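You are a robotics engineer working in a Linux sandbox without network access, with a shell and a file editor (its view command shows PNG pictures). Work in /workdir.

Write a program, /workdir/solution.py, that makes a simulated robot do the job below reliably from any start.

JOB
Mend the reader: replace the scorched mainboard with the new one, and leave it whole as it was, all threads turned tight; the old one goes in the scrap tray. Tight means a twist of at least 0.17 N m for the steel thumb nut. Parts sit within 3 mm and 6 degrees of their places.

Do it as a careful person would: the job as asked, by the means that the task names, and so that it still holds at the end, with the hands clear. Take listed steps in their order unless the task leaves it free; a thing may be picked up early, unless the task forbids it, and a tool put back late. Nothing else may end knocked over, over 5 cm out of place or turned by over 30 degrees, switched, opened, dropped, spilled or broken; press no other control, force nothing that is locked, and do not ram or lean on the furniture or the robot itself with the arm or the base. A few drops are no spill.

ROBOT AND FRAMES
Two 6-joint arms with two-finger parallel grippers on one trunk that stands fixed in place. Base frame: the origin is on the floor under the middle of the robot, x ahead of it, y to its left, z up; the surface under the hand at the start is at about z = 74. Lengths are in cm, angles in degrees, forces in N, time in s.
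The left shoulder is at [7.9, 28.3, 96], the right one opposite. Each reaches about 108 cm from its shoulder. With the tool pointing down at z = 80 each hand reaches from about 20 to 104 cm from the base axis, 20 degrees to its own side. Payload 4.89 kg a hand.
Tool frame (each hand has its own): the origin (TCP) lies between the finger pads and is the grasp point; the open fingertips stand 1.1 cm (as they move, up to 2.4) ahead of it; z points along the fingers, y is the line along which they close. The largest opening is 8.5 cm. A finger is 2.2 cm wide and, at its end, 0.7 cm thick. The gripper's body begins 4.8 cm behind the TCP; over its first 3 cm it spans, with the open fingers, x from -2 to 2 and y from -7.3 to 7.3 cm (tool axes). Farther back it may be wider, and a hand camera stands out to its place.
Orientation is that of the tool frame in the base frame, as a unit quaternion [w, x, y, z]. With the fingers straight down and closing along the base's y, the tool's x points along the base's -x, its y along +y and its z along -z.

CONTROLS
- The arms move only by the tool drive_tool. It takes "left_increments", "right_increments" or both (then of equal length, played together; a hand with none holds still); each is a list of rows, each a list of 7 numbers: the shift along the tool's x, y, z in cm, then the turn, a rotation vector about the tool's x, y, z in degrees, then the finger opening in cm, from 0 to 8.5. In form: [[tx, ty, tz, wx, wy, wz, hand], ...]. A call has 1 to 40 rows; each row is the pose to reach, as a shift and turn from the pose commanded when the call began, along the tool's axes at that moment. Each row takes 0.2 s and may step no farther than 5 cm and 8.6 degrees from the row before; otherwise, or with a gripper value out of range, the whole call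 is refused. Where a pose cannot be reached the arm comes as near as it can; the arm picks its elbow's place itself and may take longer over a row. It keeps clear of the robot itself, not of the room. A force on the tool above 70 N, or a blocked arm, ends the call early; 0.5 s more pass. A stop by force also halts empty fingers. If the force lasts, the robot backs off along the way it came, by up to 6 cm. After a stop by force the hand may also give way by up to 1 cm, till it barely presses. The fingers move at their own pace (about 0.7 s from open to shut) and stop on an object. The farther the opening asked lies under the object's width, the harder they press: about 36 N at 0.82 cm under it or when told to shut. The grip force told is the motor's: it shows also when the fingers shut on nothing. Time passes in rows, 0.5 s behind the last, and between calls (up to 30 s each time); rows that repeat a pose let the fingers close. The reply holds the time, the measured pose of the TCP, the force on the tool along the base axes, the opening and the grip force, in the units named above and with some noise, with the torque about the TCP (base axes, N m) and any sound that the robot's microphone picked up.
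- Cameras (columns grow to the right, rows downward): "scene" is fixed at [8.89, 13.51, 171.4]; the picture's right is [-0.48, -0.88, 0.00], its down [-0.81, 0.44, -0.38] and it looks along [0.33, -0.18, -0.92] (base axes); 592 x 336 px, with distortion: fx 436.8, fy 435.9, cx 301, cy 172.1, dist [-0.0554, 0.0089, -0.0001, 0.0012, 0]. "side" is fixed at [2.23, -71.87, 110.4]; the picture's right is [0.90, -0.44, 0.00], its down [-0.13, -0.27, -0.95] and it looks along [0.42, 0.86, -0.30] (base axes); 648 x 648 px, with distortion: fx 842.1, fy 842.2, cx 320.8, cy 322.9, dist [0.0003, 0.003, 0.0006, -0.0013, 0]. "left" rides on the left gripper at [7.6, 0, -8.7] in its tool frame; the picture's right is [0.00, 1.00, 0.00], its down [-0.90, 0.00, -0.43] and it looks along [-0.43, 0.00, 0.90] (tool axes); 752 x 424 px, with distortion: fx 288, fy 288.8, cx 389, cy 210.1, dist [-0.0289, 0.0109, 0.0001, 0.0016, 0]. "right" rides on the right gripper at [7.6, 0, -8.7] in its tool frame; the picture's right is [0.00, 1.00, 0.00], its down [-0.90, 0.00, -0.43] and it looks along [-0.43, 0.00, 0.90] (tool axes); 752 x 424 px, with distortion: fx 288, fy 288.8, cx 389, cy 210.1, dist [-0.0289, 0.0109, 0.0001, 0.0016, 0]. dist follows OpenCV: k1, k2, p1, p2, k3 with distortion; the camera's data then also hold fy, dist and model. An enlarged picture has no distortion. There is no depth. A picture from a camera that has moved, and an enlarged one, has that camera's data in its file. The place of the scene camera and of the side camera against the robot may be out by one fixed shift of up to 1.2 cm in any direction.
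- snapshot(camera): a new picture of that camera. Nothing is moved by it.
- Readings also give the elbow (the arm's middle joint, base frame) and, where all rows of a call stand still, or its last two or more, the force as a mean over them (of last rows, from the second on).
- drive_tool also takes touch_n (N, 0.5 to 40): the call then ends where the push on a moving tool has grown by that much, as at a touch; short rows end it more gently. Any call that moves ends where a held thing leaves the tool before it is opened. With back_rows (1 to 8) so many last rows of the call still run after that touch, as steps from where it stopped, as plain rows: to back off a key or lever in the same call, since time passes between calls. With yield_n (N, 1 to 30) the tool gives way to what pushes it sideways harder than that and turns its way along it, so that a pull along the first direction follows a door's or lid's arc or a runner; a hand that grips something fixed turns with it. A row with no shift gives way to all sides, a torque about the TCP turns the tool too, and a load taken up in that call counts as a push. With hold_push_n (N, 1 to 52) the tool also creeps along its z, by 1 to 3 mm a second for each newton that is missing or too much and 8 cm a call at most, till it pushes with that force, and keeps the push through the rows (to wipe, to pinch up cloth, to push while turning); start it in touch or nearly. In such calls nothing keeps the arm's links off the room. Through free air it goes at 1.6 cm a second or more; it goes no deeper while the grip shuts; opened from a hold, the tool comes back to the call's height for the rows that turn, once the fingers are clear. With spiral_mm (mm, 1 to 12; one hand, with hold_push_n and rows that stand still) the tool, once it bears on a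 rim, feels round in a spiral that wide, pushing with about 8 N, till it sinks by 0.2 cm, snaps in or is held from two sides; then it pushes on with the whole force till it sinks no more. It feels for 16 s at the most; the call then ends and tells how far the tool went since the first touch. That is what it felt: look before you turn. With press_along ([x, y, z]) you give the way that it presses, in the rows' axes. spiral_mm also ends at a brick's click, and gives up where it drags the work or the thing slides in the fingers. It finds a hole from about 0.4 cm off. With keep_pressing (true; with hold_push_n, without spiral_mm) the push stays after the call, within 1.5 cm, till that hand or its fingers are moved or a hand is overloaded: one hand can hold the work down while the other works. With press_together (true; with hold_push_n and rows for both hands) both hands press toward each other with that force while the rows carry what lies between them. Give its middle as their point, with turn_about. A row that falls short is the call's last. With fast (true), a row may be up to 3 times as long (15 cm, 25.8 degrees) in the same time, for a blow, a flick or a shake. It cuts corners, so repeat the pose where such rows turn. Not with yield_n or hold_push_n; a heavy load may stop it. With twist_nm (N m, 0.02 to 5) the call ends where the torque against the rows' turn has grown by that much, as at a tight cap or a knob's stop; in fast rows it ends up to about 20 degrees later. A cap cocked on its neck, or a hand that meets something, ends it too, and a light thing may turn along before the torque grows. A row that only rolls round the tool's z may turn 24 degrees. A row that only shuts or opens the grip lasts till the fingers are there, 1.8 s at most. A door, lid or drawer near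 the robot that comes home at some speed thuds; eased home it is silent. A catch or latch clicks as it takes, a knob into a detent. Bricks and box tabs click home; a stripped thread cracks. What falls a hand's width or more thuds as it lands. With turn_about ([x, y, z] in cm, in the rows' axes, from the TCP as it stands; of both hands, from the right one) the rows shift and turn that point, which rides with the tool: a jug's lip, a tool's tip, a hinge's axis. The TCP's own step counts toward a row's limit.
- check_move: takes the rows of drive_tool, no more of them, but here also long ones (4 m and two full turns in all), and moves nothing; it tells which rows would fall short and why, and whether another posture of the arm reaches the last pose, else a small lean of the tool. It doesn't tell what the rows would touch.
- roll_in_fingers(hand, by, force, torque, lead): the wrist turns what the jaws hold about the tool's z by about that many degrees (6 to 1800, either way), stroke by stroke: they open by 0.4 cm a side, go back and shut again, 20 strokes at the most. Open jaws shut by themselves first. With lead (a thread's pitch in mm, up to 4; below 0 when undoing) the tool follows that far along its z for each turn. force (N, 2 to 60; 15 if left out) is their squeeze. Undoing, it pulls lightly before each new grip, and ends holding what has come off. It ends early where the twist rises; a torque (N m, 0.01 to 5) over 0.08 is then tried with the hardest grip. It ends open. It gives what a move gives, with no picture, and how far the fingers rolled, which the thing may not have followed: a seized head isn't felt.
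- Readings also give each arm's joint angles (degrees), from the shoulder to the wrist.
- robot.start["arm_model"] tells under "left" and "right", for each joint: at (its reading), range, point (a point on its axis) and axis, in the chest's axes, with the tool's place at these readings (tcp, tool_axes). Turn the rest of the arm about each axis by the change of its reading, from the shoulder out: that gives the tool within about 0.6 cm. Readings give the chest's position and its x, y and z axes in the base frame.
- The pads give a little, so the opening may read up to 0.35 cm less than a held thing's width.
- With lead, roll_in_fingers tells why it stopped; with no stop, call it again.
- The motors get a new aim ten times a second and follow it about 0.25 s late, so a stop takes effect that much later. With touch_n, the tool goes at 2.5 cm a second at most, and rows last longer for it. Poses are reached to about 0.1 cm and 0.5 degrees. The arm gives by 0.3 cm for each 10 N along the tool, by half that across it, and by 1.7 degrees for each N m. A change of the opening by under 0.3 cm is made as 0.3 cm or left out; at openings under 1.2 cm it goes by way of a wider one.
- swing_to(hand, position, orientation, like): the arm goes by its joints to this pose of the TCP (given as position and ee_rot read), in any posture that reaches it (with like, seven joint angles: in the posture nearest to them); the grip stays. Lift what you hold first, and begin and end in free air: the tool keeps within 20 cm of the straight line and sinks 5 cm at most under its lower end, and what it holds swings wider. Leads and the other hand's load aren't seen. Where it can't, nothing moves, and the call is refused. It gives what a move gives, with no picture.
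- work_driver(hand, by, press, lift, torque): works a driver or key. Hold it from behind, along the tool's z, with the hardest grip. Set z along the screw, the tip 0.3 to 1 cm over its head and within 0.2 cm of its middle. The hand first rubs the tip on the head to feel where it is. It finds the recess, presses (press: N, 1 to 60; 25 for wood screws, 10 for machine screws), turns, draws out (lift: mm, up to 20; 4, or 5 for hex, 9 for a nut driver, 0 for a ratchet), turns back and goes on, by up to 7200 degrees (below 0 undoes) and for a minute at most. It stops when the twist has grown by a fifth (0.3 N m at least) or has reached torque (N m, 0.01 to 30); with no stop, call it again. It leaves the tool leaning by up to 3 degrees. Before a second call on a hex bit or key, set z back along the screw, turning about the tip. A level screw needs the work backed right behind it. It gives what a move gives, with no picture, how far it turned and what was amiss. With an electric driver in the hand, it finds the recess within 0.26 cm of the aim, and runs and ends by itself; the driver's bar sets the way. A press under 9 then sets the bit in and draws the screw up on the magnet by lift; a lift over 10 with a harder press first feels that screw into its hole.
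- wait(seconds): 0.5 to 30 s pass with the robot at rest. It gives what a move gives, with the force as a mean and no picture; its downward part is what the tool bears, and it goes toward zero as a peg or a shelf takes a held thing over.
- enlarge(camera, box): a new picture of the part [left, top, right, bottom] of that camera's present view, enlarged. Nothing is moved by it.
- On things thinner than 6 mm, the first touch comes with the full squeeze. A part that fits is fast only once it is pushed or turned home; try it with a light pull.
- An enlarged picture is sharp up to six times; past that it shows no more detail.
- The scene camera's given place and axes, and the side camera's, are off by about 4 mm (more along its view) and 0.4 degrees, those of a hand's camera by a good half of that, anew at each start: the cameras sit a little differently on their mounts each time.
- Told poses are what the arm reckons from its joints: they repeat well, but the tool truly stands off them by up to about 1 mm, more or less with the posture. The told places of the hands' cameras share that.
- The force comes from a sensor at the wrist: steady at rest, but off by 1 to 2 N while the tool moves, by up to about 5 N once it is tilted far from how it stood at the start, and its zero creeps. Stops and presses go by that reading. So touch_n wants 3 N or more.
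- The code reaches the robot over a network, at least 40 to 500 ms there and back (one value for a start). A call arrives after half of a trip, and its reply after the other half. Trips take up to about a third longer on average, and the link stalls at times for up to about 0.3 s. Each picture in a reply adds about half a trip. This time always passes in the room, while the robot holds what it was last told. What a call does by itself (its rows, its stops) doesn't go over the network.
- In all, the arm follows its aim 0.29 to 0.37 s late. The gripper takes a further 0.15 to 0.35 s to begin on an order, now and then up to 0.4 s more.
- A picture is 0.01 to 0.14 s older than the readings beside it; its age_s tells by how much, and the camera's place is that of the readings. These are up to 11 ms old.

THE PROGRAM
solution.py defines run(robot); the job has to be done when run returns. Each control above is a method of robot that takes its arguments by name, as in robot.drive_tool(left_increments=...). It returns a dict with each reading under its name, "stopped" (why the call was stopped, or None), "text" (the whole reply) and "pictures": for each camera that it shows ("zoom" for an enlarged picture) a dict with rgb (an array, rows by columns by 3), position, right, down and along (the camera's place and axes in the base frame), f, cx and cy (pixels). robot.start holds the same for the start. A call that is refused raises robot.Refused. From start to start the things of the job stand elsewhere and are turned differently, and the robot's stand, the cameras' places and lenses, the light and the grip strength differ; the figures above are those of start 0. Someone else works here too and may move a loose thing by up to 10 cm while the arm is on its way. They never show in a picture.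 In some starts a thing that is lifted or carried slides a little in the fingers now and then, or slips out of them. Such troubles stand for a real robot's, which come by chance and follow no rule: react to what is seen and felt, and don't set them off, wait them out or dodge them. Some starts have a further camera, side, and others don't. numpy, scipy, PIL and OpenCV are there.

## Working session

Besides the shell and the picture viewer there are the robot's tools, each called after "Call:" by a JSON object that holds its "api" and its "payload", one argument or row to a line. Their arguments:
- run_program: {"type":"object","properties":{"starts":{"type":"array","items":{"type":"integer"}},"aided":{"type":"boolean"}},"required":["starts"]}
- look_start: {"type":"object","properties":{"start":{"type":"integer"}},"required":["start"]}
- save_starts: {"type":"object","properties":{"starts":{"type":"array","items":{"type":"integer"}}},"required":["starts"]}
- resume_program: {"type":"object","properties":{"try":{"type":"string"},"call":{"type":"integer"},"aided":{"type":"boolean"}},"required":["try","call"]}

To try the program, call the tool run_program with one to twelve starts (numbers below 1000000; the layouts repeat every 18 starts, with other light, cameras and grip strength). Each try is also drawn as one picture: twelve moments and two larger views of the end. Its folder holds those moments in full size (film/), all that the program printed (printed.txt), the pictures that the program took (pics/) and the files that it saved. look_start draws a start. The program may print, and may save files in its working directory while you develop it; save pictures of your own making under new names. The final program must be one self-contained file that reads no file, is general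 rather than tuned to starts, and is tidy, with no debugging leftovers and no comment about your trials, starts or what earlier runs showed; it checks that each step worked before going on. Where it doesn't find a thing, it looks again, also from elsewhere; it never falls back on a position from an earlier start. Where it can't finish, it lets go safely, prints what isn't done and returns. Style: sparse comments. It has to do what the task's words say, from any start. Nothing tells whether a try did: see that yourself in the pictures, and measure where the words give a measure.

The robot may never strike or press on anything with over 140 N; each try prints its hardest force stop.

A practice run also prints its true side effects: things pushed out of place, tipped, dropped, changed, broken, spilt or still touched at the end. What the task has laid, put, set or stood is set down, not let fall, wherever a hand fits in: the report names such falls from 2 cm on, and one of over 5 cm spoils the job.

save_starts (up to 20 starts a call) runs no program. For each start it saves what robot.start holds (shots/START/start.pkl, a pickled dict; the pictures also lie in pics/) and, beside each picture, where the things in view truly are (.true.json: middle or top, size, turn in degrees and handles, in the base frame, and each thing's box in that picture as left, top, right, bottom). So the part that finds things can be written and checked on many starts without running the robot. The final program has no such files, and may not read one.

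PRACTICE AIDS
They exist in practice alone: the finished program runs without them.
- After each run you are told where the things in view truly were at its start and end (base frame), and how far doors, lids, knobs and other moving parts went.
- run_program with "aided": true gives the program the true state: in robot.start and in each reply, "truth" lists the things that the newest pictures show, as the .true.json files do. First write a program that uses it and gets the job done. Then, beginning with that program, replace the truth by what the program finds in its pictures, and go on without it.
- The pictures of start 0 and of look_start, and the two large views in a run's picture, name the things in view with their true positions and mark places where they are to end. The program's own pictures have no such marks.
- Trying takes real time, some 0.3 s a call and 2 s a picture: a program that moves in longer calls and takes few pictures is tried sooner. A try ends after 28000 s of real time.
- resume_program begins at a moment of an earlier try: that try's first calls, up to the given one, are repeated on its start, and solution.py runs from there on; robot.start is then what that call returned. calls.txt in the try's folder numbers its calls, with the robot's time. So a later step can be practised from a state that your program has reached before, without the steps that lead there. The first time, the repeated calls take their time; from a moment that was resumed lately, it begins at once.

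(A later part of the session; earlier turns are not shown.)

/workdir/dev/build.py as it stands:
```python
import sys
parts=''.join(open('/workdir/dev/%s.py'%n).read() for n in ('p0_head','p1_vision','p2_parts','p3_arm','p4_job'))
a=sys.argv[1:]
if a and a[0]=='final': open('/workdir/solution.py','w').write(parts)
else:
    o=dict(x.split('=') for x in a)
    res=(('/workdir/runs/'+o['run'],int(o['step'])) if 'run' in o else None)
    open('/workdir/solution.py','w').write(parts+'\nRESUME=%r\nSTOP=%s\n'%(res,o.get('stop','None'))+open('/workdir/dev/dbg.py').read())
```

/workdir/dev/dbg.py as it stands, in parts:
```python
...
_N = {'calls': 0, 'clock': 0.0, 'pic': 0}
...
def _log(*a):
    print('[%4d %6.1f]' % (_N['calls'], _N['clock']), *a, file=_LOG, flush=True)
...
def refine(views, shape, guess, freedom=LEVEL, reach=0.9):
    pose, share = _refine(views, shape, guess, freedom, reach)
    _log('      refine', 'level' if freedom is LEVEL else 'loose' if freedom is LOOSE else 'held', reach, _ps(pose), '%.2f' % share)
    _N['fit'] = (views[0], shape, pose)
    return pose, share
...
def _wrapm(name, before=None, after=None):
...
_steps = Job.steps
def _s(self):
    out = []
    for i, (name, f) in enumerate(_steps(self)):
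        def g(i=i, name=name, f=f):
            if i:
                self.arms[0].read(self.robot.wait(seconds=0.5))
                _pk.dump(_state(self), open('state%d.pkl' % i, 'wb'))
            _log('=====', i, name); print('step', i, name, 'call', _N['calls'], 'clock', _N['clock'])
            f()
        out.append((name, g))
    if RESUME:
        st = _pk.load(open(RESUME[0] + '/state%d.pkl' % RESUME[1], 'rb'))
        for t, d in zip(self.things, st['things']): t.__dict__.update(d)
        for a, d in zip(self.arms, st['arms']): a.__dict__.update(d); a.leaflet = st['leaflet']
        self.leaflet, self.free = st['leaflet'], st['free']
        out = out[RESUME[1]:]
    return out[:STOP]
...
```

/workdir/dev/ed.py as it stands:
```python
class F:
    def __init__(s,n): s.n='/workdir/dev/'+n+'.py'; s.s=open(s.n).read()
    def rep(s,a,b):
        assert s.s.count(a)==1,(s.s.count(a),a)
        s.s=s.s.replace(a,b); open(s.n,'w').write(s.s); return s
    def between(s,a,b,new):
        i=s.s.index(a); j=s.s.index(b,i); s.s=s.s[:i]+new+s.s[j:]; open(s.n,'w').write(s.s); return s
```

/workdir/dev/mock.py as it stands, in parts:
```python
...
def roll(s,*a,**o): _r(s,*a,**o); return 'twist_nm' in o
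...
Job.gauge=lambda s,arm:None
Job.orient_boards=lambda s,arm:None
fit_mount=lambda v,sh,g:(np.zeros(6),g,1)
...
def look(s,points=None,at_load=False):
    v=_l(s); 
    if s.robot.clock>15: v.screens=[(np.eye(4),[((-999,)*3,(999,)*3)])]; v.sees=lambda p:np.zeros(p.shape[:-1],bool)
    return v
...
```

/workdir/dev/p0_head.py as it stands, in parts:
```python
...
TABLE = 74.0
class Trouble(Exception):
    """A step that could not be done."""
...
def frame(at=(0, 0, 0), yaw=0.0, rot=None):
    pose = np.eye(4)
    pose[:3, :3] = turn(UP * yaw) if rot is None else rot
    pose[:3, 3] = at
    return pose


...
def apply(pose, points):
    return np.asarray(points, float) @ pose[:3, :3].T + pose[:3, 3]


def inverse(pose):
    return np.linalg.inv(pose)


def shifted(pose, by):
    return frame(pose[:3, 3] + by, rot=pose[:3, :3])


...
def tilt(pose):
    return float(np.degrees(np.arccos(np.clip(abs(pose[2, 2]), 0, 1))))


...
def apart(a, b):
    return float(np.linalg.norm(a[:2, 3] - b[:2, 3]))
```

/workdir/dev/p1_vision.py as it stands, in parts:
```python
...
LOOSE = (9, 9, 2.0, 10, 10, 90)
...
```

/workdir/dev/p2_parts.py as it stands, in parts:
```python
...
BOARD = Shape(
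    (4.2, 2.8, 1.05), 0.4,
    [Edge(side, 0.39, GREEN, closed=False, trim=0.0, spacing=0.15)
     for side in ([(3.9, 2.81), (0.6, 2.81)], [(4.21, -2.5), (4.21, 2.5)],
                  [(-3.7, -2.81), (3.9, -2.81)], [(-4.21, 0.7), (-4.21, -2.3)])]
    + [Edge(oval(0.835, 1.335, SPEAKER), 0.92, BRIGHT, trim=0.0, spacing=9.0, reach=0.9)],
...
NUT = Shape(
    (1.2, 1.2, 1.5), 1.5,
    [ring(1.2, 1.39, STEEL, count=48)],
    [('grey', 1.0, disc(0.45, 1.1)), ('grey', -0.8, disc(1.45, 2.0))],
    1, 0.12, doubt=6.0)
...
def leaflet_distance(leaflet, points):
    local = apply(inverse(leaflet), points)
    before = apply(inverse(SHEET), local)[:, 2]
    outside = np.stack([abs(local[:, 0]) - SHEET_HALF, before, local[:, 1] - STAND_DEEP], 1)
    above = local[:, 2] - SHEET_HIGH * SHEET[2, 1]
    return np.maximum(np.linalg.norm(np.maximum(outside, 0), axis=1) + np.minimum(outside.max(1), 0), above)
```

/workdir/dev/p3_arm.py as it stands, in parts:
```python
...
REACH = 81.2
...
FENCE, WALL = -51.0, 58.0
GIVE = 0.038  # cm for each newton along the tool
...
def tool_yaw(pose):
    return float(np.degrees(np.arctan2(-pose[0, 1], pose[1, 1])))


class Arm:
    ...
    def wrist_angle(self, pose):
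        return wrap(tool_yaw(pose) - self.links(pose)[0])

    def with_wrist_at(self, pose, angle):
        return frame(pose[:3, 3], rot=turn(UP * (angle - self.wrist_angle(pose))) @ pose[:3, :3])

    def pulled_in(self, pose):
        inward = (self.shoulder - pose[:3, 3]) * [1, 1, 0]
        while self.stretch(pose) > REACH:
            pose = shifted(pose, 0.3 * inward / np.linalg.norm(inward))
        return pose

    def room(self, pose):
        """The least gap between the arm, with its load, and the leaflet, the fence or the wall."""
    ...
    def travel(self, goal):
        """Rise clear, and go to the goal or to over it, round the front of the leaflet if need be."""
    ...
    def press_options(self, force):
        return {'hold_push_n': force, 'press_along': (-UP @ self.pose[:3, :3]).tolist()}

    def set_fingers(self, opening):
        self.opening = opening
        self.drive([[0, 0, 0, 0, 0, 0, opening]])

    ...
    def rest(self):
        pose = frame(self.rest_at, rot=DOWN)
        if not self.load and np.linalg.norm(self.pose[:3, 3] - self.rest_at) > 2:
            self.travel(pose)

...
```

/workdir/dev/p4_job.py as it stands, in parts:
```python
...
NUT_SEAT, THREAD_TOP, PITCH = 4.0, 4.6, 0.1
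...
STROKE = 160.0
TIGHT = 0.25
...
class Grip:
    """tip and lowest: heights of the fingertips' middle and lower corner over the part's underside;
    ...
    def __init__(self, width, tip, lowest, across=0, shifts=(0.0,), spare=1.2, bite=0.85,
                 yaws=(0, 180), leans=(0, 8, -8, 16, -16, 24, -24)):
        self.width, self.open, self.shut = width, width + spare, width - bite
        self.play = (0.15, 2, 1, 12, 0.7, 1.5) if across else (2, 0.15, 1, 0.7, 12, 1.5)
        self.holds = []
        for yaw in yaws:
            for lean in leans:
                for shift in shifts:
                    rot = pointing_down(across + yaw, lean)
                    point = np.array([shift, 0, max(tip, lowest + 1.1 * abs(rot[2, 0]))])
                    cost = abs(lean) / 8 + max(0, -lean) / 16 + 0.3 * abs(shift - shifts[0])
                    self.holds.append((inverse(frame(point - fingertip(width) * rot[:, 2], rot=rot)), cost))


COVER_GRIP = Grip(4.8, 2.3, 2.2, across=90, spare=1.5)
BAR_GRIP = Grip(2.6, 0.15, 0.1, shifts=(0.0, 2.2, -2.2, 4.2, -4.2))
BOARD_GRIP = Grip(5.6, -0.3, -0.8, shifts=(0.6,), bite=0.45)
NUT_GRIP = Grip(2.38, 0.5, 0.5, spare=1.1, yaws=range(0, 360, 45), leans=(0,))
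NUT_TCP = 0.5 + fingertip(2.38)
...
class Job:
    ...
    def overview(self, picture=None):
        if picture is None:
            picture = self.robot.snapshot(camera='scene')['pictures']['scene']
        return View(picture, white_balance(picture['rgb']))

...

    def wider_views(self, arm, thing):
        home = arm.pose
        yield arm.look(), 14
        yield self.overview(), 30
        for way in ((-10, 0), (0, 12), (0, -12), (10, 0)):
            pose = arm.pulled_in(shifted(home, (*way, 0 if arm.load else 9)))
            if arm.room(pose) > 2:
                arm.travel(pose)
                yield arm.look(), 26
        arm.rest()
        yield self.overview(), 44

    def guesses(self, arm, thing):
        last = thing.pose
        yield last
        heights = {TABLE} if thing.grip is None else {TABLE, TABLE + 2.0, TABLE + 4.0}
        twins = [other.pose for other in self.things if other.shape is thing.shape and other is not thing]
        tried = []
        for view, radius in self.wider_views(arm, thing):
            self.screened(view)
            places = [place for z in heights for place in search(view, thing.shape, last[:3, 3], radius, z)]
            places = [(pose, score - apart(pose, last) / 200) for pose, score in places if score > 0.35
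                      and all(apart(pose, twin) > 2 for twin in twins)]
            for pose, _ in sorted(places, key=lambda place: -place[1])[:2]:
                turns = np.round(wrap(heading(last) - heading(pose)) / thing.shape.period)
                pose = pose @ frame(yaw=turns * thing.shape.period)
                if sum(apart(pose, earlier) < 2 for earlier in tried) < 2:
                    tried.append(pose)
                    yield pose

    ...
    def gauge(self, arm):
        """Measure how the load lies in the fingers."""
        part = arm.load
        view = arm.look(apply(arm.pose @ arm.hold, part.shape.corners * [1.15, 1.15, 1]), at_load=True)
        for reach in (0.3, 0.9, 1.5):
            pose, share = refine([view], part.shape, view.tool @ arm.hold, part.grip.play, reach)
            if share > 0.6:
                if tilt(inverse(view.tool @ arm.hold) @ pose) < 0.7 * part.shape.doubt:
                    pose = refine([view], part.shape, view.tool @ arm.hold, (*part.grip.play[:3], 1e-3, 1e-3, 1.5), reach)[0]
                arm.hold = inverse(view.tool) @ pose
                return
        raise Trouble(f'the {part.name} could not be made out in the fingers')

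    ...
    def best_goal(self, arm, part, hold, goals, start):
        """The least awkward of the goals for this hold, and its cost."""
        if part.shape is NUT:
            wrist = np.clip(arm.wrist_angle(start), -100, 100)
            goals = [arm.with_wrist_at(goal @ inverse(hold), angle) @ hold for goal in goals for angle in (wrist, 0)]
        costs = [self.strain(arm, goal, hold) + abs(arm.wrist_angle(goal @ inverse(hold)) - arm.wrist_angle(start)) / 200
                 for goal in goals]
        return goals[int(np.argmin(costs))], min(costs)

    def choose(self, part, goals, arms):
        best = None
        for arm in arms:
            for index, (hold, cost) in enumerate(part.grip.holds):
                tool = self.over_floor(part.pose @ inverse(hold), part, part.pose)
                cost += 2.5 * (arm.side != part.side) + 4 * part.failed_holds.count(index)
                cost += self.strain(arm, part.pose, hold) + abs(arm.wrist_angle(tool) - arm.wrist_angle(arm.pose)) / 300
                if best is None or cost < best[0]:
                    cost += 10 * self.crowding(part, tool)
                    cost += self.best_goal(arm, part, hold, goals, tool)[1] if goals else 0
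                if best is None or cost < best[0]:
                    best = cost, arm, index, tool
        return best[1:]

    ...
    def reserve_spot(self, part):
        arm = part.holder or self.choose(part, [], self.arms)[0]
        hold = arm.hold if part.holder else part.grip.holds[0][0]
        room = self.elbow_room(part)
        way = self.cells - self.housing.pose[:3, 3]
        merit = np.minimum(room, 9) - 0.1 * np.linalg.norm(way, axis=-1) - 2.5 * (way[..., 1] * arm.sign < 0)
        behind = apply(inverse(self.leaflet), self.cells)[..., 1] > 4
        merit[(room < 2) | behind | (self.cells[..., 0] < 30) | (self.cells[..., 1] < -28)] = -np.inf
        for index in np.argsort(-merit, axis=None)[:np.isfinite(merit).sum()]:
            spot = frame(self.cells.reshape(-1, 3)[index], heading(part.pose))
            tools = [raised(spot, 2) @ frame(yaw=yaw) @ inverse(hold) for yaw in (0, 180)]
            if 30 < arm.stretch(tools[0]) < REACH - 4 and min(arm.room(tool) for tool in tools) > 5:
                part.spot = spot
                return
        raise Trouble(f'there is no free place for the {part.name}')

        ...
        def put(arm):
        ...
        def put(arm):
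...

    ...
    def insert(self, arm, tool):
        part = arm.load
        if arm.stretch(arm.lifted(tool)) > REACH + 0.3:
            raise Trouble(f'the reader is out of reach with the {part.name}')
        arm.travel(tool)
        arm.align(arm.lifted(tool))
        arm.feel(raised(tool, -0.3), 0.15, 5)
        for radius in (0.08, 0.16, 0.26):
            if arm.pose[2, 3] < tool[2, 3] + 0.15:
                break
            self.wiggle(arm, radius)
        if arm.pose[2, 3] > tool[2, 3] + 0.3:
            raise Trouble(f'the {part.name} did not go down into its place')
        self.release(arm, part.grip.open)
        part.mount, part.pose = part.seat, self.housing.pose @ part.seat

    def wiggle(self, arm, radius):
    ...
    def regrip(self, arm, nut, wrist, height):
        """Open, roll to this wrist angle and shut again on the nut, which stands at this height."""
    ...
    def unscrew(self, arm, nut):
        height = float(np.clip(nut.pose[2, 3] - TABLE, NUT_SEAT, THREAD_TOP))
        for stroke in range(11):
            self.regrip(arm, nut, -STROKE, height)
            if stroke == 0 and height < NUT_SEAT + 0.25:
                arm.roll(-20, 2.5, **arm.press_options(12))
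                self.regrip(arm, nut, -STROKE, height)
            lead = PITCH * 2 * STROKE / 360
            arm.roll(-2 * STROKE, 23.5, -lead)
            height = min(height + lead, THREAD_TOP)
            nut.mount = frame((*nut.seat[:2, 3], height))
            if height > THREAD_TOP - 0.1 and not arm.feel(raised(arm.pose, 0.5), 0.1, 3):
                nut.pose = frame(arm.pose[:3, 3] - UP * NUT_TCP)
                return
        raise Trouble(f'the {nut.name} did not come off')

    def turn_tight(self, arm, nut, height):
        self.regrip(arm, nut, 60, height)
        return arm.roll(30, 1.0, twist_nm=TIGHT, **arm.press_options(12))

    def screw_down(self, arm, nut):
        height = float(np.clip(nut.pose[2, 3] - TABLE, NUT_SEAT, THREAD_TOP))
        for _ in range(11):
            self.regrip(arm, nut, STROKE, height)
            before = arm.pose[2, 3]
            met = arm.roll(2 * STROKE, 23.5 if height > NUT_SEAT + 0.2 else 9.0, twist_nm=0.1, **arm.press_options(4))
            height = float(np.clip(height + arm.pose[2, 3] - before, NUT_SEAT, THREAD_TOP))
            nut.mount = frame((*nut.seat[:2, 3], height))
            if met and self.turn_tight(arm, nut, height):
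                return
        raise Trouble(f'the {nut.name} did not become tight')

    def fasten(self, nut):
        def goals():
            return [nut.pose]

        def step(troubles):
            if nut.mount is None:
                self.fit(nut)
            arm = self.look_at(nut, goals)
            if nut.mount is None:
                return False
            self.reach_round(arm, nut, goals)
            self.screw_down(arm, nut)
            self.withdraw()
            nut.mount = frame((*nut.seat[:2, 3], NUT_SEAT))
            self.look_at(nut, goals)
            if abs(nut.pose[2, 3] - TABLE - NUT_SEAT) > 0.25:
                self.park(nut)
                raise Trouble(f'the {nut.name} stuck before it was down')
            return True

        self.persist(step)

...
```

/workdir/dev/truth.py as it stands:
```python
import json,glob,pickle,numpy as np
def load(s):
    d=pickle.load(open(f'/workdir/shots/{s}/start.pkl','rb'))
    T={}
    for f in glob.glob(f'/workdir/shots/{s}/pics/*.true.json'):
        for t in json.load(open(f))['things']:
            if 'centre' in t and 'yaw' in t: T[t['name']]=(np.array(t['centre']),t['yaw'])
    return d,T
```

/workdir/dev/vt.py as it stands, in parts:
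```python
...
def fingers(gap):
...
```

```bash
cd /workdir/dev; python - <<'E'
from ed import F
f=F('p4_job')
f.rep("""                if tilt(inverse(view.tool @ arm.hold) @ pose) < 0.7 * part.shape.doubt:
                    pose = refine([view], part.shape, view.tool @ arm.hold, (*part.grip.play[:3], 1e-3, 1e-3, 1.5), reach)[0]
""","")
f.rep("""    across: the tool's yaw to the part's; spare and bite: the opening beyond and under its width.\"\"\"""",
"""    across: the tool's yaw to the part's; spare and bite: the opening beyond and under its width;
    play: how far the part may be found out of place in the fingers.\"\"\"""")
f.rep("""yaws=(0, 180), leans=(0, 8, -8, 16, -16, 24, -24)):""","""yaws=(0, 180), leans=(0, 8, -8, 16, -16, 24, -24), play=(2, 0.15, 1, 0.7, 12, 1.5)):""")
f.rep("""        self.width, self.open, self.shut = width, width + spare, width - bite
        self.play = (0.15, 2, 1, 12, 0.7, 1.5) if across else (2, 0.15, 1, 0.7, 12, 1.5)
""","""        self.width, self.open, self.shut, self.play = width, width + spare, width - bite, play
""")
f.rep("across=90, spare=1.5)","across=90, spare=1.5, play=(0.15, 2, 1, 12, 0.7, 1.5))")
f.rep("NUT_GRIP = Grip(2.38, 0.5, 0.5, spare=1.1, yaws=range(0, 360, 45), leans=(0,))","NUT_GRIP = Grip(2.38, 0.5, 0.15, spare=1.1, yaws=range(0, 360, 45), leans=(0, 12, 24), play=(2, 2, 1, 1e-3, 1e-3, 1e-3))")
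f.rep("""            wrist = np.clip(arm.wrist_angle(start), -100, 100)
            goals = [arm.with_wrist_at(goal @ inverse(hold), angle) @ hold for goal in goals for angle in (wrist, 0)]
""","""            goals = [goal @ frame(yaw=yaw) for goal in goals for yaw in range(0, 360, 30)]
""")
f.rep("""                cost += 2.5 * (arm.side""","""                if part.shape is NUT and part.mount is not None and tilt(hold) > 1:
                    continue
                cost += 2.5 * (arm.side""")
f.rep("""        if part.shape is NUT:
            part.pose = frame(part.pose[:3, 3], tool_yaw(arm.pose))
""","")
f.rep("""        merit = np.minimum(room, 9) - 0.1 * np.linalg.norm(way, axis=-1) - 2.5 * (way[..., 1] * arm.sign < 0)
""","""        merit = np.minimum(room, 9) - 0.1 * np.linalg.norm(way, axis=-1) - 2.5 * (way[..., 1] * arm.sign < 0)
        merit -= 0.6 * np.maximum(self.cells[..., 1] - WALL + 27, 0)
        merit -= 0.4 * np.maximum(np.linalg.norm(self.cells - arm.shoulder, axis=-1) - REACH - 3, 0)
""")
f.between("    def wider_views","    def guesses","""    def wider_views(self, arm):
        home = arm.pose
        yield arm.look(), 14
        for way in ((0, 0), (-10, 0), (0, 12), (0, -12), (10, 0)):
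            pose = arm.pulled_in(shifted(home, (*way, 0 if arm.load else 12)))
            if arm.room(pose) > 2:
                arm.travel(pose)
                yield arm.look(), 26
            if way == (0, 0):
                yield self.overview(), 30
        arm.rest()
        yield self.overview(), 44

""")
f.rep("self.wider_views(arm, thing)","self.wider_views(arm)")
f.rep("""                      and all(apart(pose, twin) > 2 for twin in twins)]""","""                      and all(apart(pose, twin) > 2 for twin in twins) and leaflet_distance(self.leaflet, [pose[:3, 3]]) > 2]""")
f.rep("""            if arm.pose[2, 3] < tool[2, 3] + 0.15:
                break
            self.wiggle(arm, radius)
        if arm.pose[2, 3] > tool[2, 3] + 0.3:""","""            if arm.pose[2, 3] > tool[2, 3] + 0.26:
                self.wiggle(arm, radius)
        if arm.pose[2, 3] > tool[2, 3] + 0.3:""")
f.rep("arm.roll(-20, 2.5, **arm.press_options(12))","arm.roll(-35, 2.5, **arm.press_options(10))")
f.between("    def turn_tight","    def fasten","""    def turn_tight(self, arm, nut, height):
        \"\"\"Turn in small steps and read the twist at rest, bearing down so that the housing stays put.\"\"\"
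        arm.set_fingers(NUT_GRIP.open)
        slack = arm.twist
        self.regrip(arm, nut, arm.wrist_angle(arm.pose) % 90, height)
        twists = [0.0]
        while len(twists) < 25 and arm.pose[2, 3] > TABLE + height + NUT_TCP - 0.35:
            arm.roll(2, 2, GIVE * (np.clip(60 * twists[-1], 3, 10) - arm.push))
            twists.append(arm.twist - slack)
            if min(twists[-2:]) > TIGHT:
                return True
        return np.sort(twists)[-3:].min() > TIGHT - 0.04

    def screw_down(self, arm, nut):
        height = float(np.clip(nut.pose[2, 3] - TABLE, NUT_SEAT, THREAD_TOP))
        for _ in range(11):
            self.regrip(arm, nut, STROKE, height)
            before = arm.pose[2, 3]
            met = arm.roll(2 * STROKE, 23.5 if height > NUT_SEAT + 0.2 else 9.0, twist_nm=0.1, **arm.press_options(4))
            height = float(np.clip(height + arm.pose[2, 3] - before, NUT_SEAT, THREAD_TOP))
            nut.mount = frame((*nut.seat[:2, 3], height))
            if met and self.turn_tight(arm, nut, height):
                return
        raise Trouble(f'the {nut.name} did not become tight')

""")
F('dbg').rep("def _s(self):","""_sf = Arm.set_fingers
def _sf2(self, opening):
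    if opening == BOARD_GRIP.shut:
        part = _N['part']
        for k in range(2):
            v = self.look(apply(part.pose, BOARD.corners * [1.15, 1.15, 1])); _log('grip test', k); refine([v], BOARD, part.pose, LOOSE, 0.3)
            if not k: _sf(self, opening)
    else: _sf(self, opening)
Arm.set_fingers = _sf2
_wrapm('pick', before=lambda s, arm, part, g: _N.update(part=part))
def _s(self):""")
E
sed -i 's/^Job.orient_boards=/Job.turn_tight=lambda s,a,n,h:True\nJob.orient_boards=/' mock.py; python mock.py $(seq 0 17) | cut -c1-150
```

```text
0 clock 529 room 3.0 stretch 66.5 w 160 cpu 8 nut:l0 nut:l0 cov:l0 bar:l0 boa:r0 boa:r0 bar:l0 cov:l0 nut:l0 nut:l0 nut:l0 nut:l0
Trying again: the place for the cover is not free.
1 clock 525 room 3.3 stretch 69.3 w 160 cpu 7 nut:l0 nut:l0 cov:l0 bar:l0 boa:r0 boa:r0 bar:l0 cov:l0 nut:l0 nut:l0 nut:l0 nut:l0
2 clock 521 room 3.8 stretch 64.5 w 160 cpu 8 nut:l0 nut:l0 cov:l0 bar:l0 boa:r0 boa:r0 bar:l0 cov:l0 nut:l0 nut:l0 nut:l0 nut:l0
3 clock 535 room 1.7 stretch 77.3 w 160 cpu 8 nut:l0 nut:l0 cov:l0 bar:l0 boa:r0 boa:r0 bar:l0 cov:l0 nut:l0 nut:l0 nut:l0 nut:l0
4 clock 521 room 4.2 stretch 60.3 w 160 cpu 8 nut:l0 nut:l0 cov:l0 bar:l0 boa:r0 boa:r0 bar:l0 cov:l0 nut:l0 nut:l0 nut:l0 nut:l0
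5 clock 522 room 3.0 stretch 56.4 w 160 cpu 8 nut:l0 nut:l0 cov:l0 bar:l0 boa:r0 boa:r0 bar:l0 cov:l0 nut:l0 nut:l0 nut:l0 nut:l0
6 clock 536 room 3.5 stretch 77.4 w 160 cpu 8 nut:l0 nut:l0 cov:l0 bar:l0 boa:r0 boa:r0 bar:l0 cov:l0 nut:l0 nut:l0 nut:l0 nut:l0
7 clock 520 room 4.0 stretch 72.1 w 160 cpu 8 nut:l0 nut:l0 cov:l0 bar:l0 boa:r0 boa:r0 bar:l0 cov:l0 nut:l0 nut:l0 nut:l0 nut:l0
8 clock 530 room 3.4 stretch 74.8 w 160 cpu 8 nut:l0 nut:l0 cov:l0 bar:l0 boa:r0 boa:r0 bar:l0 cov:l0 nut:l0 nut:l0 nut:l0 nut:l0
9 clock 540 room 2.8 stretch 73.0 w 161 cpu 8 nut:l0 nut:l0 cov:l0 bar:l0 boa:r0 boa:r0 bar:l0 cov:l0 nut:l0 nut:l0 nut:l0 nut:l0
Trying again: the place for the cover is not free.
Trying again: there is no free place for the cover.
Trying again: there is no free place for the cover.
Trying again: there is no free place for the cover.
Trying again: there is no free place for the cover.
Trying again: there is no free place for the cover.
FAIL take off the cover there is no free place for the cover
10 clock 218 room 4.3 stretch 62.7 w 160 cpu 7 nut:l0 nut:l0 cov:l0
11 clock 552 room 1.9 stretch 81.2 w 160 cpu 8 nut:l0 nut:l0 cov:l0 bar:l0 boa:r0 boa:r16 bar:l0 cov:l0 nut:l0 nut:l0 nut:l0 nut:l0
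12 clock 530 room 0.3 stretch 63.9 w 160 cpu 8 nut:l0 nut:l0 cov:l0 bar:l0 boa:r0 boa:r0 bar:l0 cov:l0 nut:l0 nut:l0 nut:l0 nut:l0
13 clock 527 room 1.0 stretch 69.4 w 160 cpu 8 nut:l0 nut:l0 cov:l0 bar:l0 boa:r0 boa:r0 bar:l0 cov:l0 nut:l0 nut:l0 nut:l0 nut:l0
Trying again: the place for the cover is not free.
Trying again: there is no free place for the cover.
Trying again: there is no free place for the cover.
Trying again: there is no free place for the cover.
Trying again: there is no free place for the cover.
Trying again: there is no free place for the cover.
FAIL take off the cover there is no free place for the cover
14 clock 222 room 4.3 stretch 58.2 w 160 cpu 7 nut:l0 nut:l0 cov:l0
15 clock 548 room 4.3 stretch 81.2 w 160 cpu 8 nut:l0 nut:r0 cov:l0 bar:l0 boa:r0 boa:r0 bar:l0 cov:l0 nut:l0 nut:l0 nut:l12 nut:r0
16 clock 523 room 2.9 stretch 70.8 w 160 cpu 8 nut:l0 nut:l0 cov:l0 bar:l0 boa:r0 boa:r0 bar:l0 cov:l0 nut:l0 nut:l0 nut:l0 nut:l0
17 clock 522 room 1.3 stretch 79.8 w 160 cpu 8 nut:l0 nut:l0 cov:l0 bar:l0 boa:r0 boa:r0 bar:l0 cov:l0 nut:l0 nut:l0 nut:l0 nut:l0
```

View /workdir/m.png

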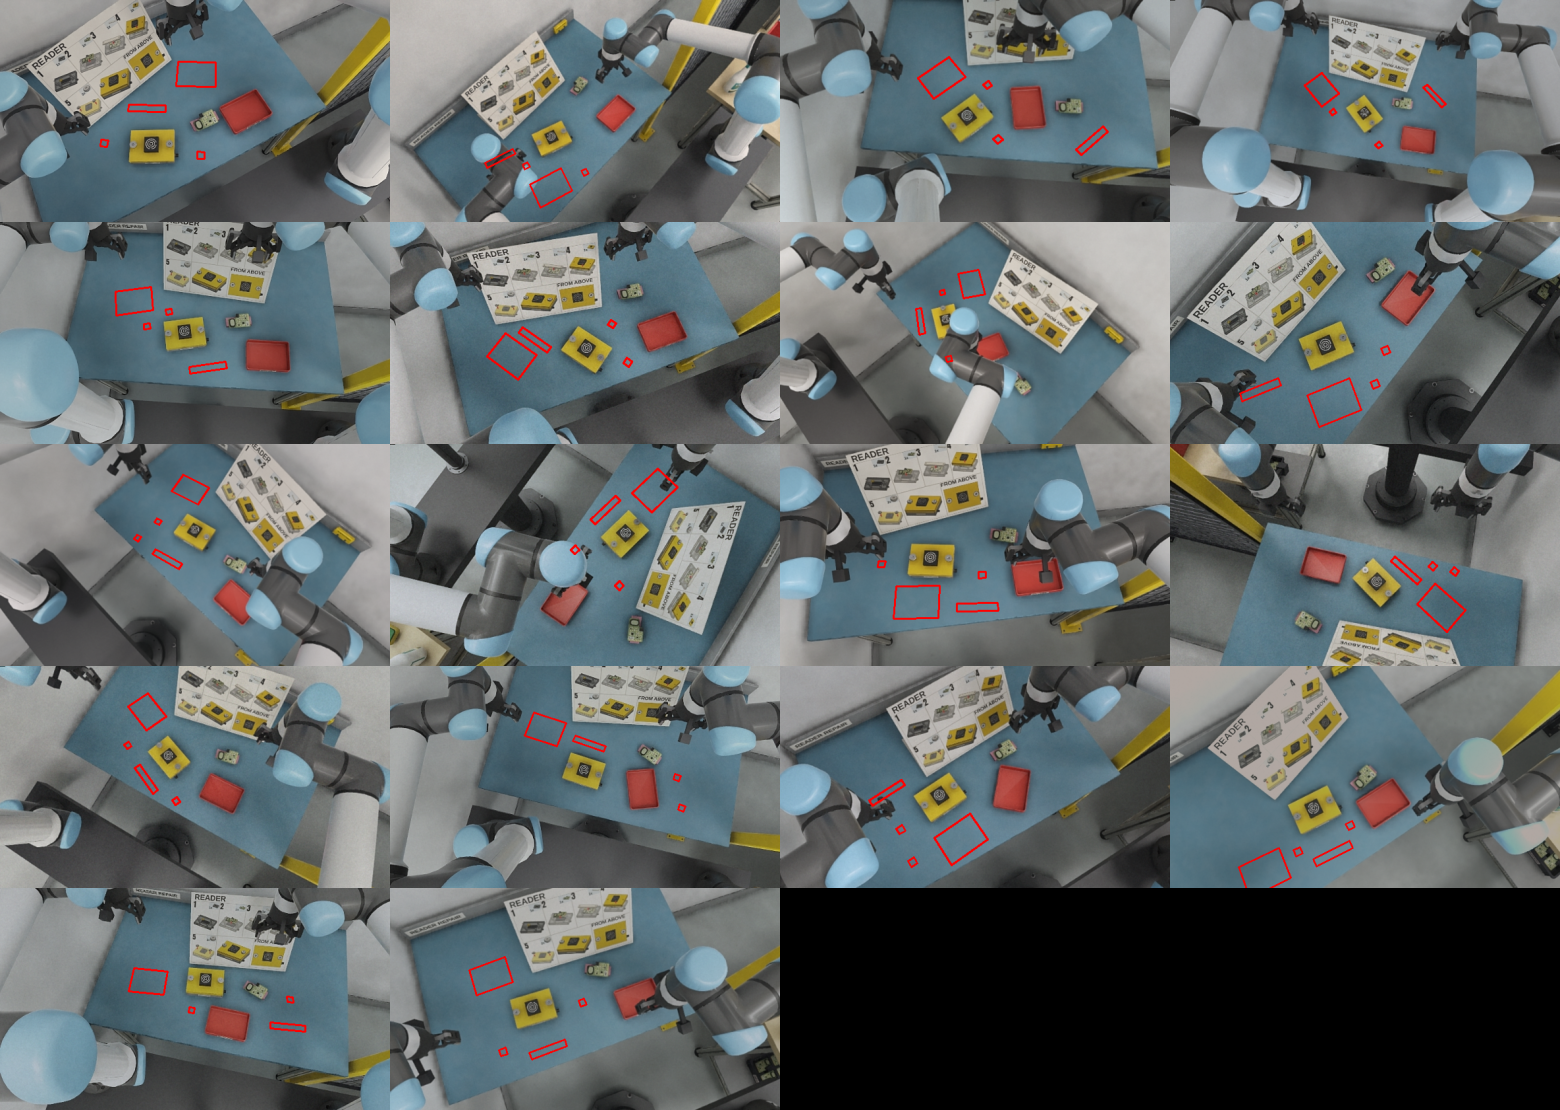

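```bash
cd /workdir/dev && wc -l p*.py dbg.py mock.py build.py && cat p0_head.py p1_vision.py
```

```text
   75 p0_head.py
  273 p1_vision.py
  136 p2_parts.py
  238 p3_arm.py
  644 p4_job.py
  128 dbg.py
   62 mock.py
    8 build.py
 1564 total
"""Replace the scorched mainboard of the reader. Lengths in cm, angles in degrees."""
from functools import partial
from itertools import product

import cv2
import numpy as np
from scipy.ndimage import gaussian_filter1d, map_coordinates
from scipy.optimize import least_squares
from scipy.spatial.transform import Rotation

UP = np.array([0.0, 0.0, 1.0])
TABLE = 74.0


class Trouble(Exception):
    """A step that could not be done."""


# ---------------------------------------------------------------- poses

def frame(at=(0, 0, 0), yaw=0.0, rot=None):
    pose = np.eye(4)
    pose[:3, :3] = turn(UP * yaw) if rot is None else rot
    pose[:3, 3] = at
    return pose


def turn(vector):
    return Rotation.from_rotvec(vector, degrees=True).as_matrix()


def rotvec(rot):
    return Rotation.from_matrix(rot).as_rotvec(degrees=True)


def apply(pose, points):
    return np.asarray(points, float) @ pose[:3, :3].T + pose[:3, 3]


def inverse(pose):
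    return np.linalg.inv(pose)


def shifted(pose, by):
    return frame(pose[:3, 3] + by, rot=pose[:3, :3])


def raised(pose, by):
    return shifted(pose, UP * by)


def nudged(pose, change):
    return pose @ frame(change[:3], rot=turn(change[3:6]))


def heading(pose):
    return float(np.degrees(np.arctan2(pose[1, 0], pose[0, 0])))


def tilt(pose):
    return float(np.degrees(np.arccos(np.clip(abs(pose[2, 2]), 0, 1))))


def wrap(angle):
    return (angle + 180.0) % 360.0 - 180.0


def levelled(pose, z):
    return frame([*pose[:2, 3], z], heading(pose))


def apart(a, b):
    return float(np.linalg.norm(a[:2, 3] - b[:2, 3]))


# ---------------------------------------------------------------- pictures

MAT_COLOUR = np.array([0.78, 1.05, 1.17]) * 110
BRIGHT = np.array([0.34, 0.33, 0.33])
YELLOW = np.array([0.5, 0.3, -0.8])
GREEN = np.array([-0.2, 1.2, -1.0])
WARM = np.array([1.2, 0.0, -0.8])
STEEL = np.array([0.8, -0.7, 0.7])
RED = np.array([1.0, -0.5, -0.5])


def white_balance(rgb, otherwise=np.ones(3)):
    pixels = rgb[::2, ::2].reshape(-1, 3).astype(float)
    light = pixels.mean(1)
    mat = pixels[(pixels[:, 2] - pixels[:, 0] > 0.18 * light) & (light > 45)]
    return MAT_COLOUR / np.median(mat, 0) if len(mat) > 0.04 * len(pixels) else otherwise


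def ramp(value, low, high):
    return np.clip((value - low) / (high - low), 0, 1)


def colour_classes(rgb):
    light = rgb.mean(-1)
    r, g, b = np.moveaxis(rgb / (light[..., None] + 4), -1, 0)
    yellow = ramp(g - b, 0.45, 0.65) * ramp(light, 30, 50)
    mat = ramp(b - r, 0.16, 0.28) * ramp(light, 35, 50) * ramp(light, 175, 155)
    neutral = ramp(abs(b - r), 0.24, 0.14) * ramp(abs(g - b), 0.2, 0.1)
    return {
        'mat': mat,
        'yellow': yellow,
        'red': ramp(r - g, 0.45, 0.7) * ramp(g - b, -0.12, -0.04),
        'green': ramp(g - b, 0.06, 0.16) * ramp(r - g, 0.22, 0.12) * (1 - yellow) * ramp(light, 55, 75),
        'dark': ramp(light, 85, 55) * ramp(abs(b - r), 0.4, 0.25),
        'white': neutral * ramp(light, 135, 165),
        'grey': neutral * ramp(light, 35, 55),
    }


def shaded(points, eye, pose, boxes):
    """Which points lie behind one of the boxes (given in pose), seen from the eye."""
    hidden = np.zeros(points.shape[:-1], bool)
    local = inverse(pose)
    start = apply(local, eye)
    ray = apply(local, points) - start
    ray[abs(ray) < 1e-9] = 1e-9
    for low, high in boxes:
        a, b = (np.array(low) - start) / ray, (np.array(high) - start) / ray
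        enter, leave = np.minimum(a, b).max(-1), np.maximum(a, b).min(-1)
        hidden |= (enter < leave) & (enter < 0.995) & (leave > 0)
    return hidden


class View:
    """A picture with its camera, and the things known to stand in the way."""

    def __init__(self, picture, gain, mount=np.zeros(6), screens=()):
        self.rgb = (picture['rgb'] * gain).astype(np.float32)
        axes = np.stack([picture['right'], picture['down'], picture['along']], 1)
        self.told = frame(picture['position'], rot=Rotation.from_matrix(axes).as_matrix())
        self.pose = nudged(self.told, mount)
        self.focus = np.array([picture['f'], picture.get('fy', picture['f'])])
        self.centre = np.array([picture['cx'], picture['cy']])
        self.dist = picture.get('dist', np.zeros(5))
        self.screens = list(screens)
        self.size = np.array(self.rgb.shape[1::-1])

    @property
    def eye(self):
        return self.pose[:3, 3]

    def project(self, points, pose=None):
        local = apply(inverse(self.pose if pose is None else pose), points)
        x, y = np.moveaxis(local[..., :2] / np.maximum(local[..., 2:], 0.1), -1, 0)
        k1, k2, p1, p2, k3 = self.dist
        r = np.minimum(x * x + y * y, 3.0)
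        scale = 1 + r * (k1 + r * (k2 + r * k3))
        x, y = x * scale + 2 * p1 * x * y + p2 * (r + 2 * x * x), y * scale + p1 * (r + 2 * y * y) + 2 * p2 * x * y
        return np.stack([x, y], -1) * self.focus + self.centre

    def sees(self, points):
        pixels = self.project(points)
        seen = ((pixels > 2) & (pixels < self.size - 3)).all(-1)
        for pose, boxes in self.screens:
            seen &= ~shaded(points, self.eye, pose, boxes)
        return seen

    def classes_at(self, points):
        """Colour classes at a grid of points, all zero where they are not seen."""
        pixels = self.project(points).astype(np.float32)
        step = np.median(np.linalg.norm(np.diff(pixels, axis=0), axis=-1)) if len(pixels) > 1 else 1.0
        source = cv2.GaussianBlur(self.rgb, (0, 0), np.clip(0.35 * step, 0.6, 4.0))
        seen = self.sees(points)
        found = colour_classes(cv2.remap(source, pixels[..., 0], pixels[..., 1], cv2.INTER_LINEAR))
        found['seen'] = seen
        return {name: (value * seen).astype(np.float32) for name, value in found.items()}


def plane_grid(centre, half, step, z):
    xs, ys = (c + np.arange(-h, h + step / 2, step) for c, h in zip(centre, np.broadcast_to(half, 2)))
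    x, y = np.meshgrid(xs, ys, indexing='ij')
    return np.stack([x, y, np.full_like(x, z)], -1)


# ---------------------------------------------------------------- edges

class Edge:
    """Points along a level outline that runs anticlockwise round its face.

    tint: the colour that the face has more of than its surround; wall: depth of the side below it
    (None leaves out the side that faces the camera); reach: how far off it can be told from others.
    """

    def __init__(self, corners, z, tint, wall=0.0, reach=2.0, spacing=0.3, trim=0.2, closed=True):
        corners = np.array(corners, float)
        ends = np.roll(corners, -1, 0)
        points, tangents = [], []
        for a, b in list(zip(corners, ends))[:None if closed else -1]:
            length = np.linalg.norm(b - a)
            count = max(1, int((length - 2 * trim) / spacing))
            for s in trim + (np.arange(count) + 0.5) / count * (length - 2 * trim):
                points.append([*(a + (b - a) * s / length), z])
                tangents.append([*((b - a) / length), 0.0])
        self.points, self.tangents = np.array(points), np.array(tangents)
        self.outward = np.cross(self.tangents, UP)
        self.tint, self.wall, self.reach = tint, wall, reach

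    def visible(self, eye):
        facing = ((eye - self.points) * self.outward).sum(1) > 0
        if self.wall is None:
            return self.points[~facing], self.tangents[~facing]
        return self.points - np.outer(facing, UP) * self.wall, self.tangents


def rectangle(hx, hy, cx=0.0, cy=0.0):
    return [(cx - hx, cy - hy), (cx + hx, cy - hy), (cx + hx, cy + hy), (cx - hx, cy + hy)]


def ring(radius, z, tint, centre=(0, 0), count=24, **options):
    angles = np.arange(count) * 2 * np.pi / count
    corners = np.stack([np.cos(angles), np.sin(angles)], 1) * radius / np.cos(np.pi / count) + centre
    return Edge(corners, z, tint, spacing=9.0, trim=0.0, **options)


def trace(view, shape, pose, reach):
    """Look across each visible edge point for the colour step that belongs to it."""
    eye = apply(inverse(pose), view.eye)
    found = []
    for edge in shape.edges:
        if edge.reach < reach:
            continue
        local, tangents = edge.visible(eye)
        keep = view.sees(apply(pose, local)) & ~shaded(local, eye, np.eye(4), shape.screens)
        if not keep.any():
            continue
        local, tangents = local[keep], tangents[keep]
        pixels = view.project(apply(pose, local))
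        along = view.project(apply(pose, local + 0.01 * tangents)) - pixels
        along /= np.linalg.norm(along, axis=1, keepdims=True)
        normal = np.stack([-along[:, 1], along[:, 0]], 1)
        scale = view.focus[0] / np.linalg.norm(local - eye, axis=1)
        span = max(3.0, reach * float(np.median(scale)))
        blur = max(1.0, span / 14)
        steps = np.arange(-np.ceil(span + 2), np.ceil(span + 2) + 0.1, 0.5)
        grid = (pixels[:, None, None] + normal[:, None, None] * steps[:, None, None]
                + along[:, None, None] * np.linspace(-2, 2, 5)[:, None])
        channel = view.rgb @ edge.tint.astype(np.float32)
        profile = map_coordinates(channel, [grid[..., 1], grid[..., 0]], order=1, mode='nearest').mean(-1)
        drop = -gaussian_filter1d(profile, 2 * blur, axis=1, order=1, mode='nearest') * 5 * blur
        peak = np.zeros_like(drop, bool)
        peak[:, 1:-1] = (drop[:, 1:-1] >= drop[:, :-2]) & (drop[:, 1:-1] > drop[:, 2:])
        merit = np.where(peak, np.sqrt(np.maximum(drop, 0)) * np.exp(-0.5 * (steps / span) ** 2), 0)
        best = np.clip(merit.argmax(1), 1, len(steps) - 2)
        before, top, after = (drop[np.arange(len(best)), best + k] for k in (-1, 0, 1))
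        offset = steps[best] + 0.25 * (before - after) / np.minimum(before - 2 * top + after, -1e-6)
        weight = ramp(top, 3, 12) * (merit.max(1) > 0)
        found.append(np.column_stack([local, pixels + normal * np.nan_to_num(offset)[:, None], normal, scale, weight]))
    return np.vstack(found) if found else np.zeros((0, 9))


def misfit(view, marks, pose, camera=None):
    """Distance, in cm at the part, between traced edges and the model's."""
    pixels = view.project(apply(pose, marks[:, :3]), camera)
    return ((pixels - marks[:, 3:5]) * marks[:, 5:7]).sum(1) / marks[:, 7]


def robust(error, weight, scale):
    return weight * np.sign(error) * np.sqrt(np.log1p((error / scale) ** 2))


def support(view, shape, pose):
    """The share of the visible edge points that the picture bears out, and their number."""
    marks = trace(view, shape, pose, 0.08)
    if len(marks) < 12:
        return 0.0, len(marks)
    near = abs(misfit(view, marks, pose)) < np.maximum(0.045, 1.0 / marks[:, 7])
    return float((near & (marks[:, 8] > 0.4)).mean()), len(marks)


LEVEL = (9, 9, 1e-4, 1e-3, 1e-3, 90)
LOOSE = (9, 9, 2.0, 10, 10, 90)


def refine(views, shape, guess, freedom=LEVEL, reach=0.9):
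    """Fit a part's edges; freedom is how far each of the six pose numbers may stray."""
    freedom = np.array(freedom, float)
    pivot = frame(UP * shape.face)
    x = np.zeros(6)

    def posed(values):
        return nudged(guess @ pivot, values * freedom) @ inverse(pivot)

    for span in [r for r in (1.5, 0.9, 0.5, 0.3) if r <= reach] + [0.2, 0.12, 0.08]:
        marks = [trace(view, shape, posed(x), span) for view in views]
        if sum(len(m) for m in marks) < 12:
            return posed(x), 0.0
        scale = max(0.015, span / 5)

        def errors(values):
            pose = posed(values)
            parts = [robust(misfit(view, m, pose), m[:, 8], scale) for view, m in zip(views, marks)]
            return np.concatenate(parts + [values * 3])

        x = least_squares(errors, x, x_scale='jac', max_nfev=25).x
    shares = np.array([support(view, shape, posed(x)) for view in views])
    return posed(x), float(shares[:, 0] @ shares[:, 1] / max(shares[:, 1].sum(), 1))


def fit_mount(views, shape, guess):
    """Find how a hand camera really sits, from views of one part lying level at a known height."""
    spread = np.array([9, 9, 90, 0.3, 0.3, 0.3, 0.3, 0.3, 0.3])
    x = np.zeros(9)
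    for span in (0.9, 0.5, 0.2, 0.12, 0.08):
        marks = [trace(view, shape, guess @ frame([*x[:2], 0], x[2]), span) for view in views]

        def errors(values):
            pose = guess @ frame([*values[:2], 0], values[2])
            parts = [robust(misfit(view, m, pose, nudged(view.told, values[3:])), m[:, 8], max(0.015, span / 5))
                     for view, m in zip(views, marks)]
            return np.concatenate(parts + [values / spread * 2])

        x = least_squares(errors, x, x_scale='jac', max_nfev=25).x
        for view in views:
            view.pose = nudged(view.told, x[3:])
    pose = guess @ frame([*x[:2], 0], x[2])
    return x[3:], pose, min(support(view, shape, pose)[0] for view in views)


def search(view, shape, centre, radius, z, count=3):
    """Places near the centre where the colours match a part lying level with its foot at z."""
    step = shape.grain if np.max(radius) < 25 else 1.5 * shape.grain
    half = int(np.ceil(shape.radius / step)) + 5
    grid = plane_grid(centre[:2], np.array(radius) + half * step, step, z + shape.face)
    classes = view.classes_at(grid)
    local = plane_grid((0, 0), half * step, step, 0.0)
    best, yaws = np.full(grid.shape[:2], -9.0), np.zeros(grid.shape[:2])
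    for yaw in np.arange(0, shape.period, 6.0):
        x, y, _ = np.moveaxis(local @ turn(UP * yaw), -1, 0)
        score = 0
        for name, weight, region in shape.patches:
            mask = region(x, y).astype(np.float32)
            score = score + weight * cv2.filter2D(classes[name], -1, mask / mask.sum(), borderType=cv2.BORDER_CONSTANT)
        yaws[score > best] = yaw
        best = np.maximum(best, score)
    best, yaws, grid = (a[half:-half, half:-half] for a in (best, yaws, grid))
    places = []
    for _ in range(count):
        at = np.unravel_index(best.argmax(), best.shape)
        places.append((frame([*grid[at][:2], z], yaws[at]), float(best[at])))
        best[np.linalg.norm(grid - grid[at], axis=-1) < 0.7 * shape.radius] = -9
    return places
```

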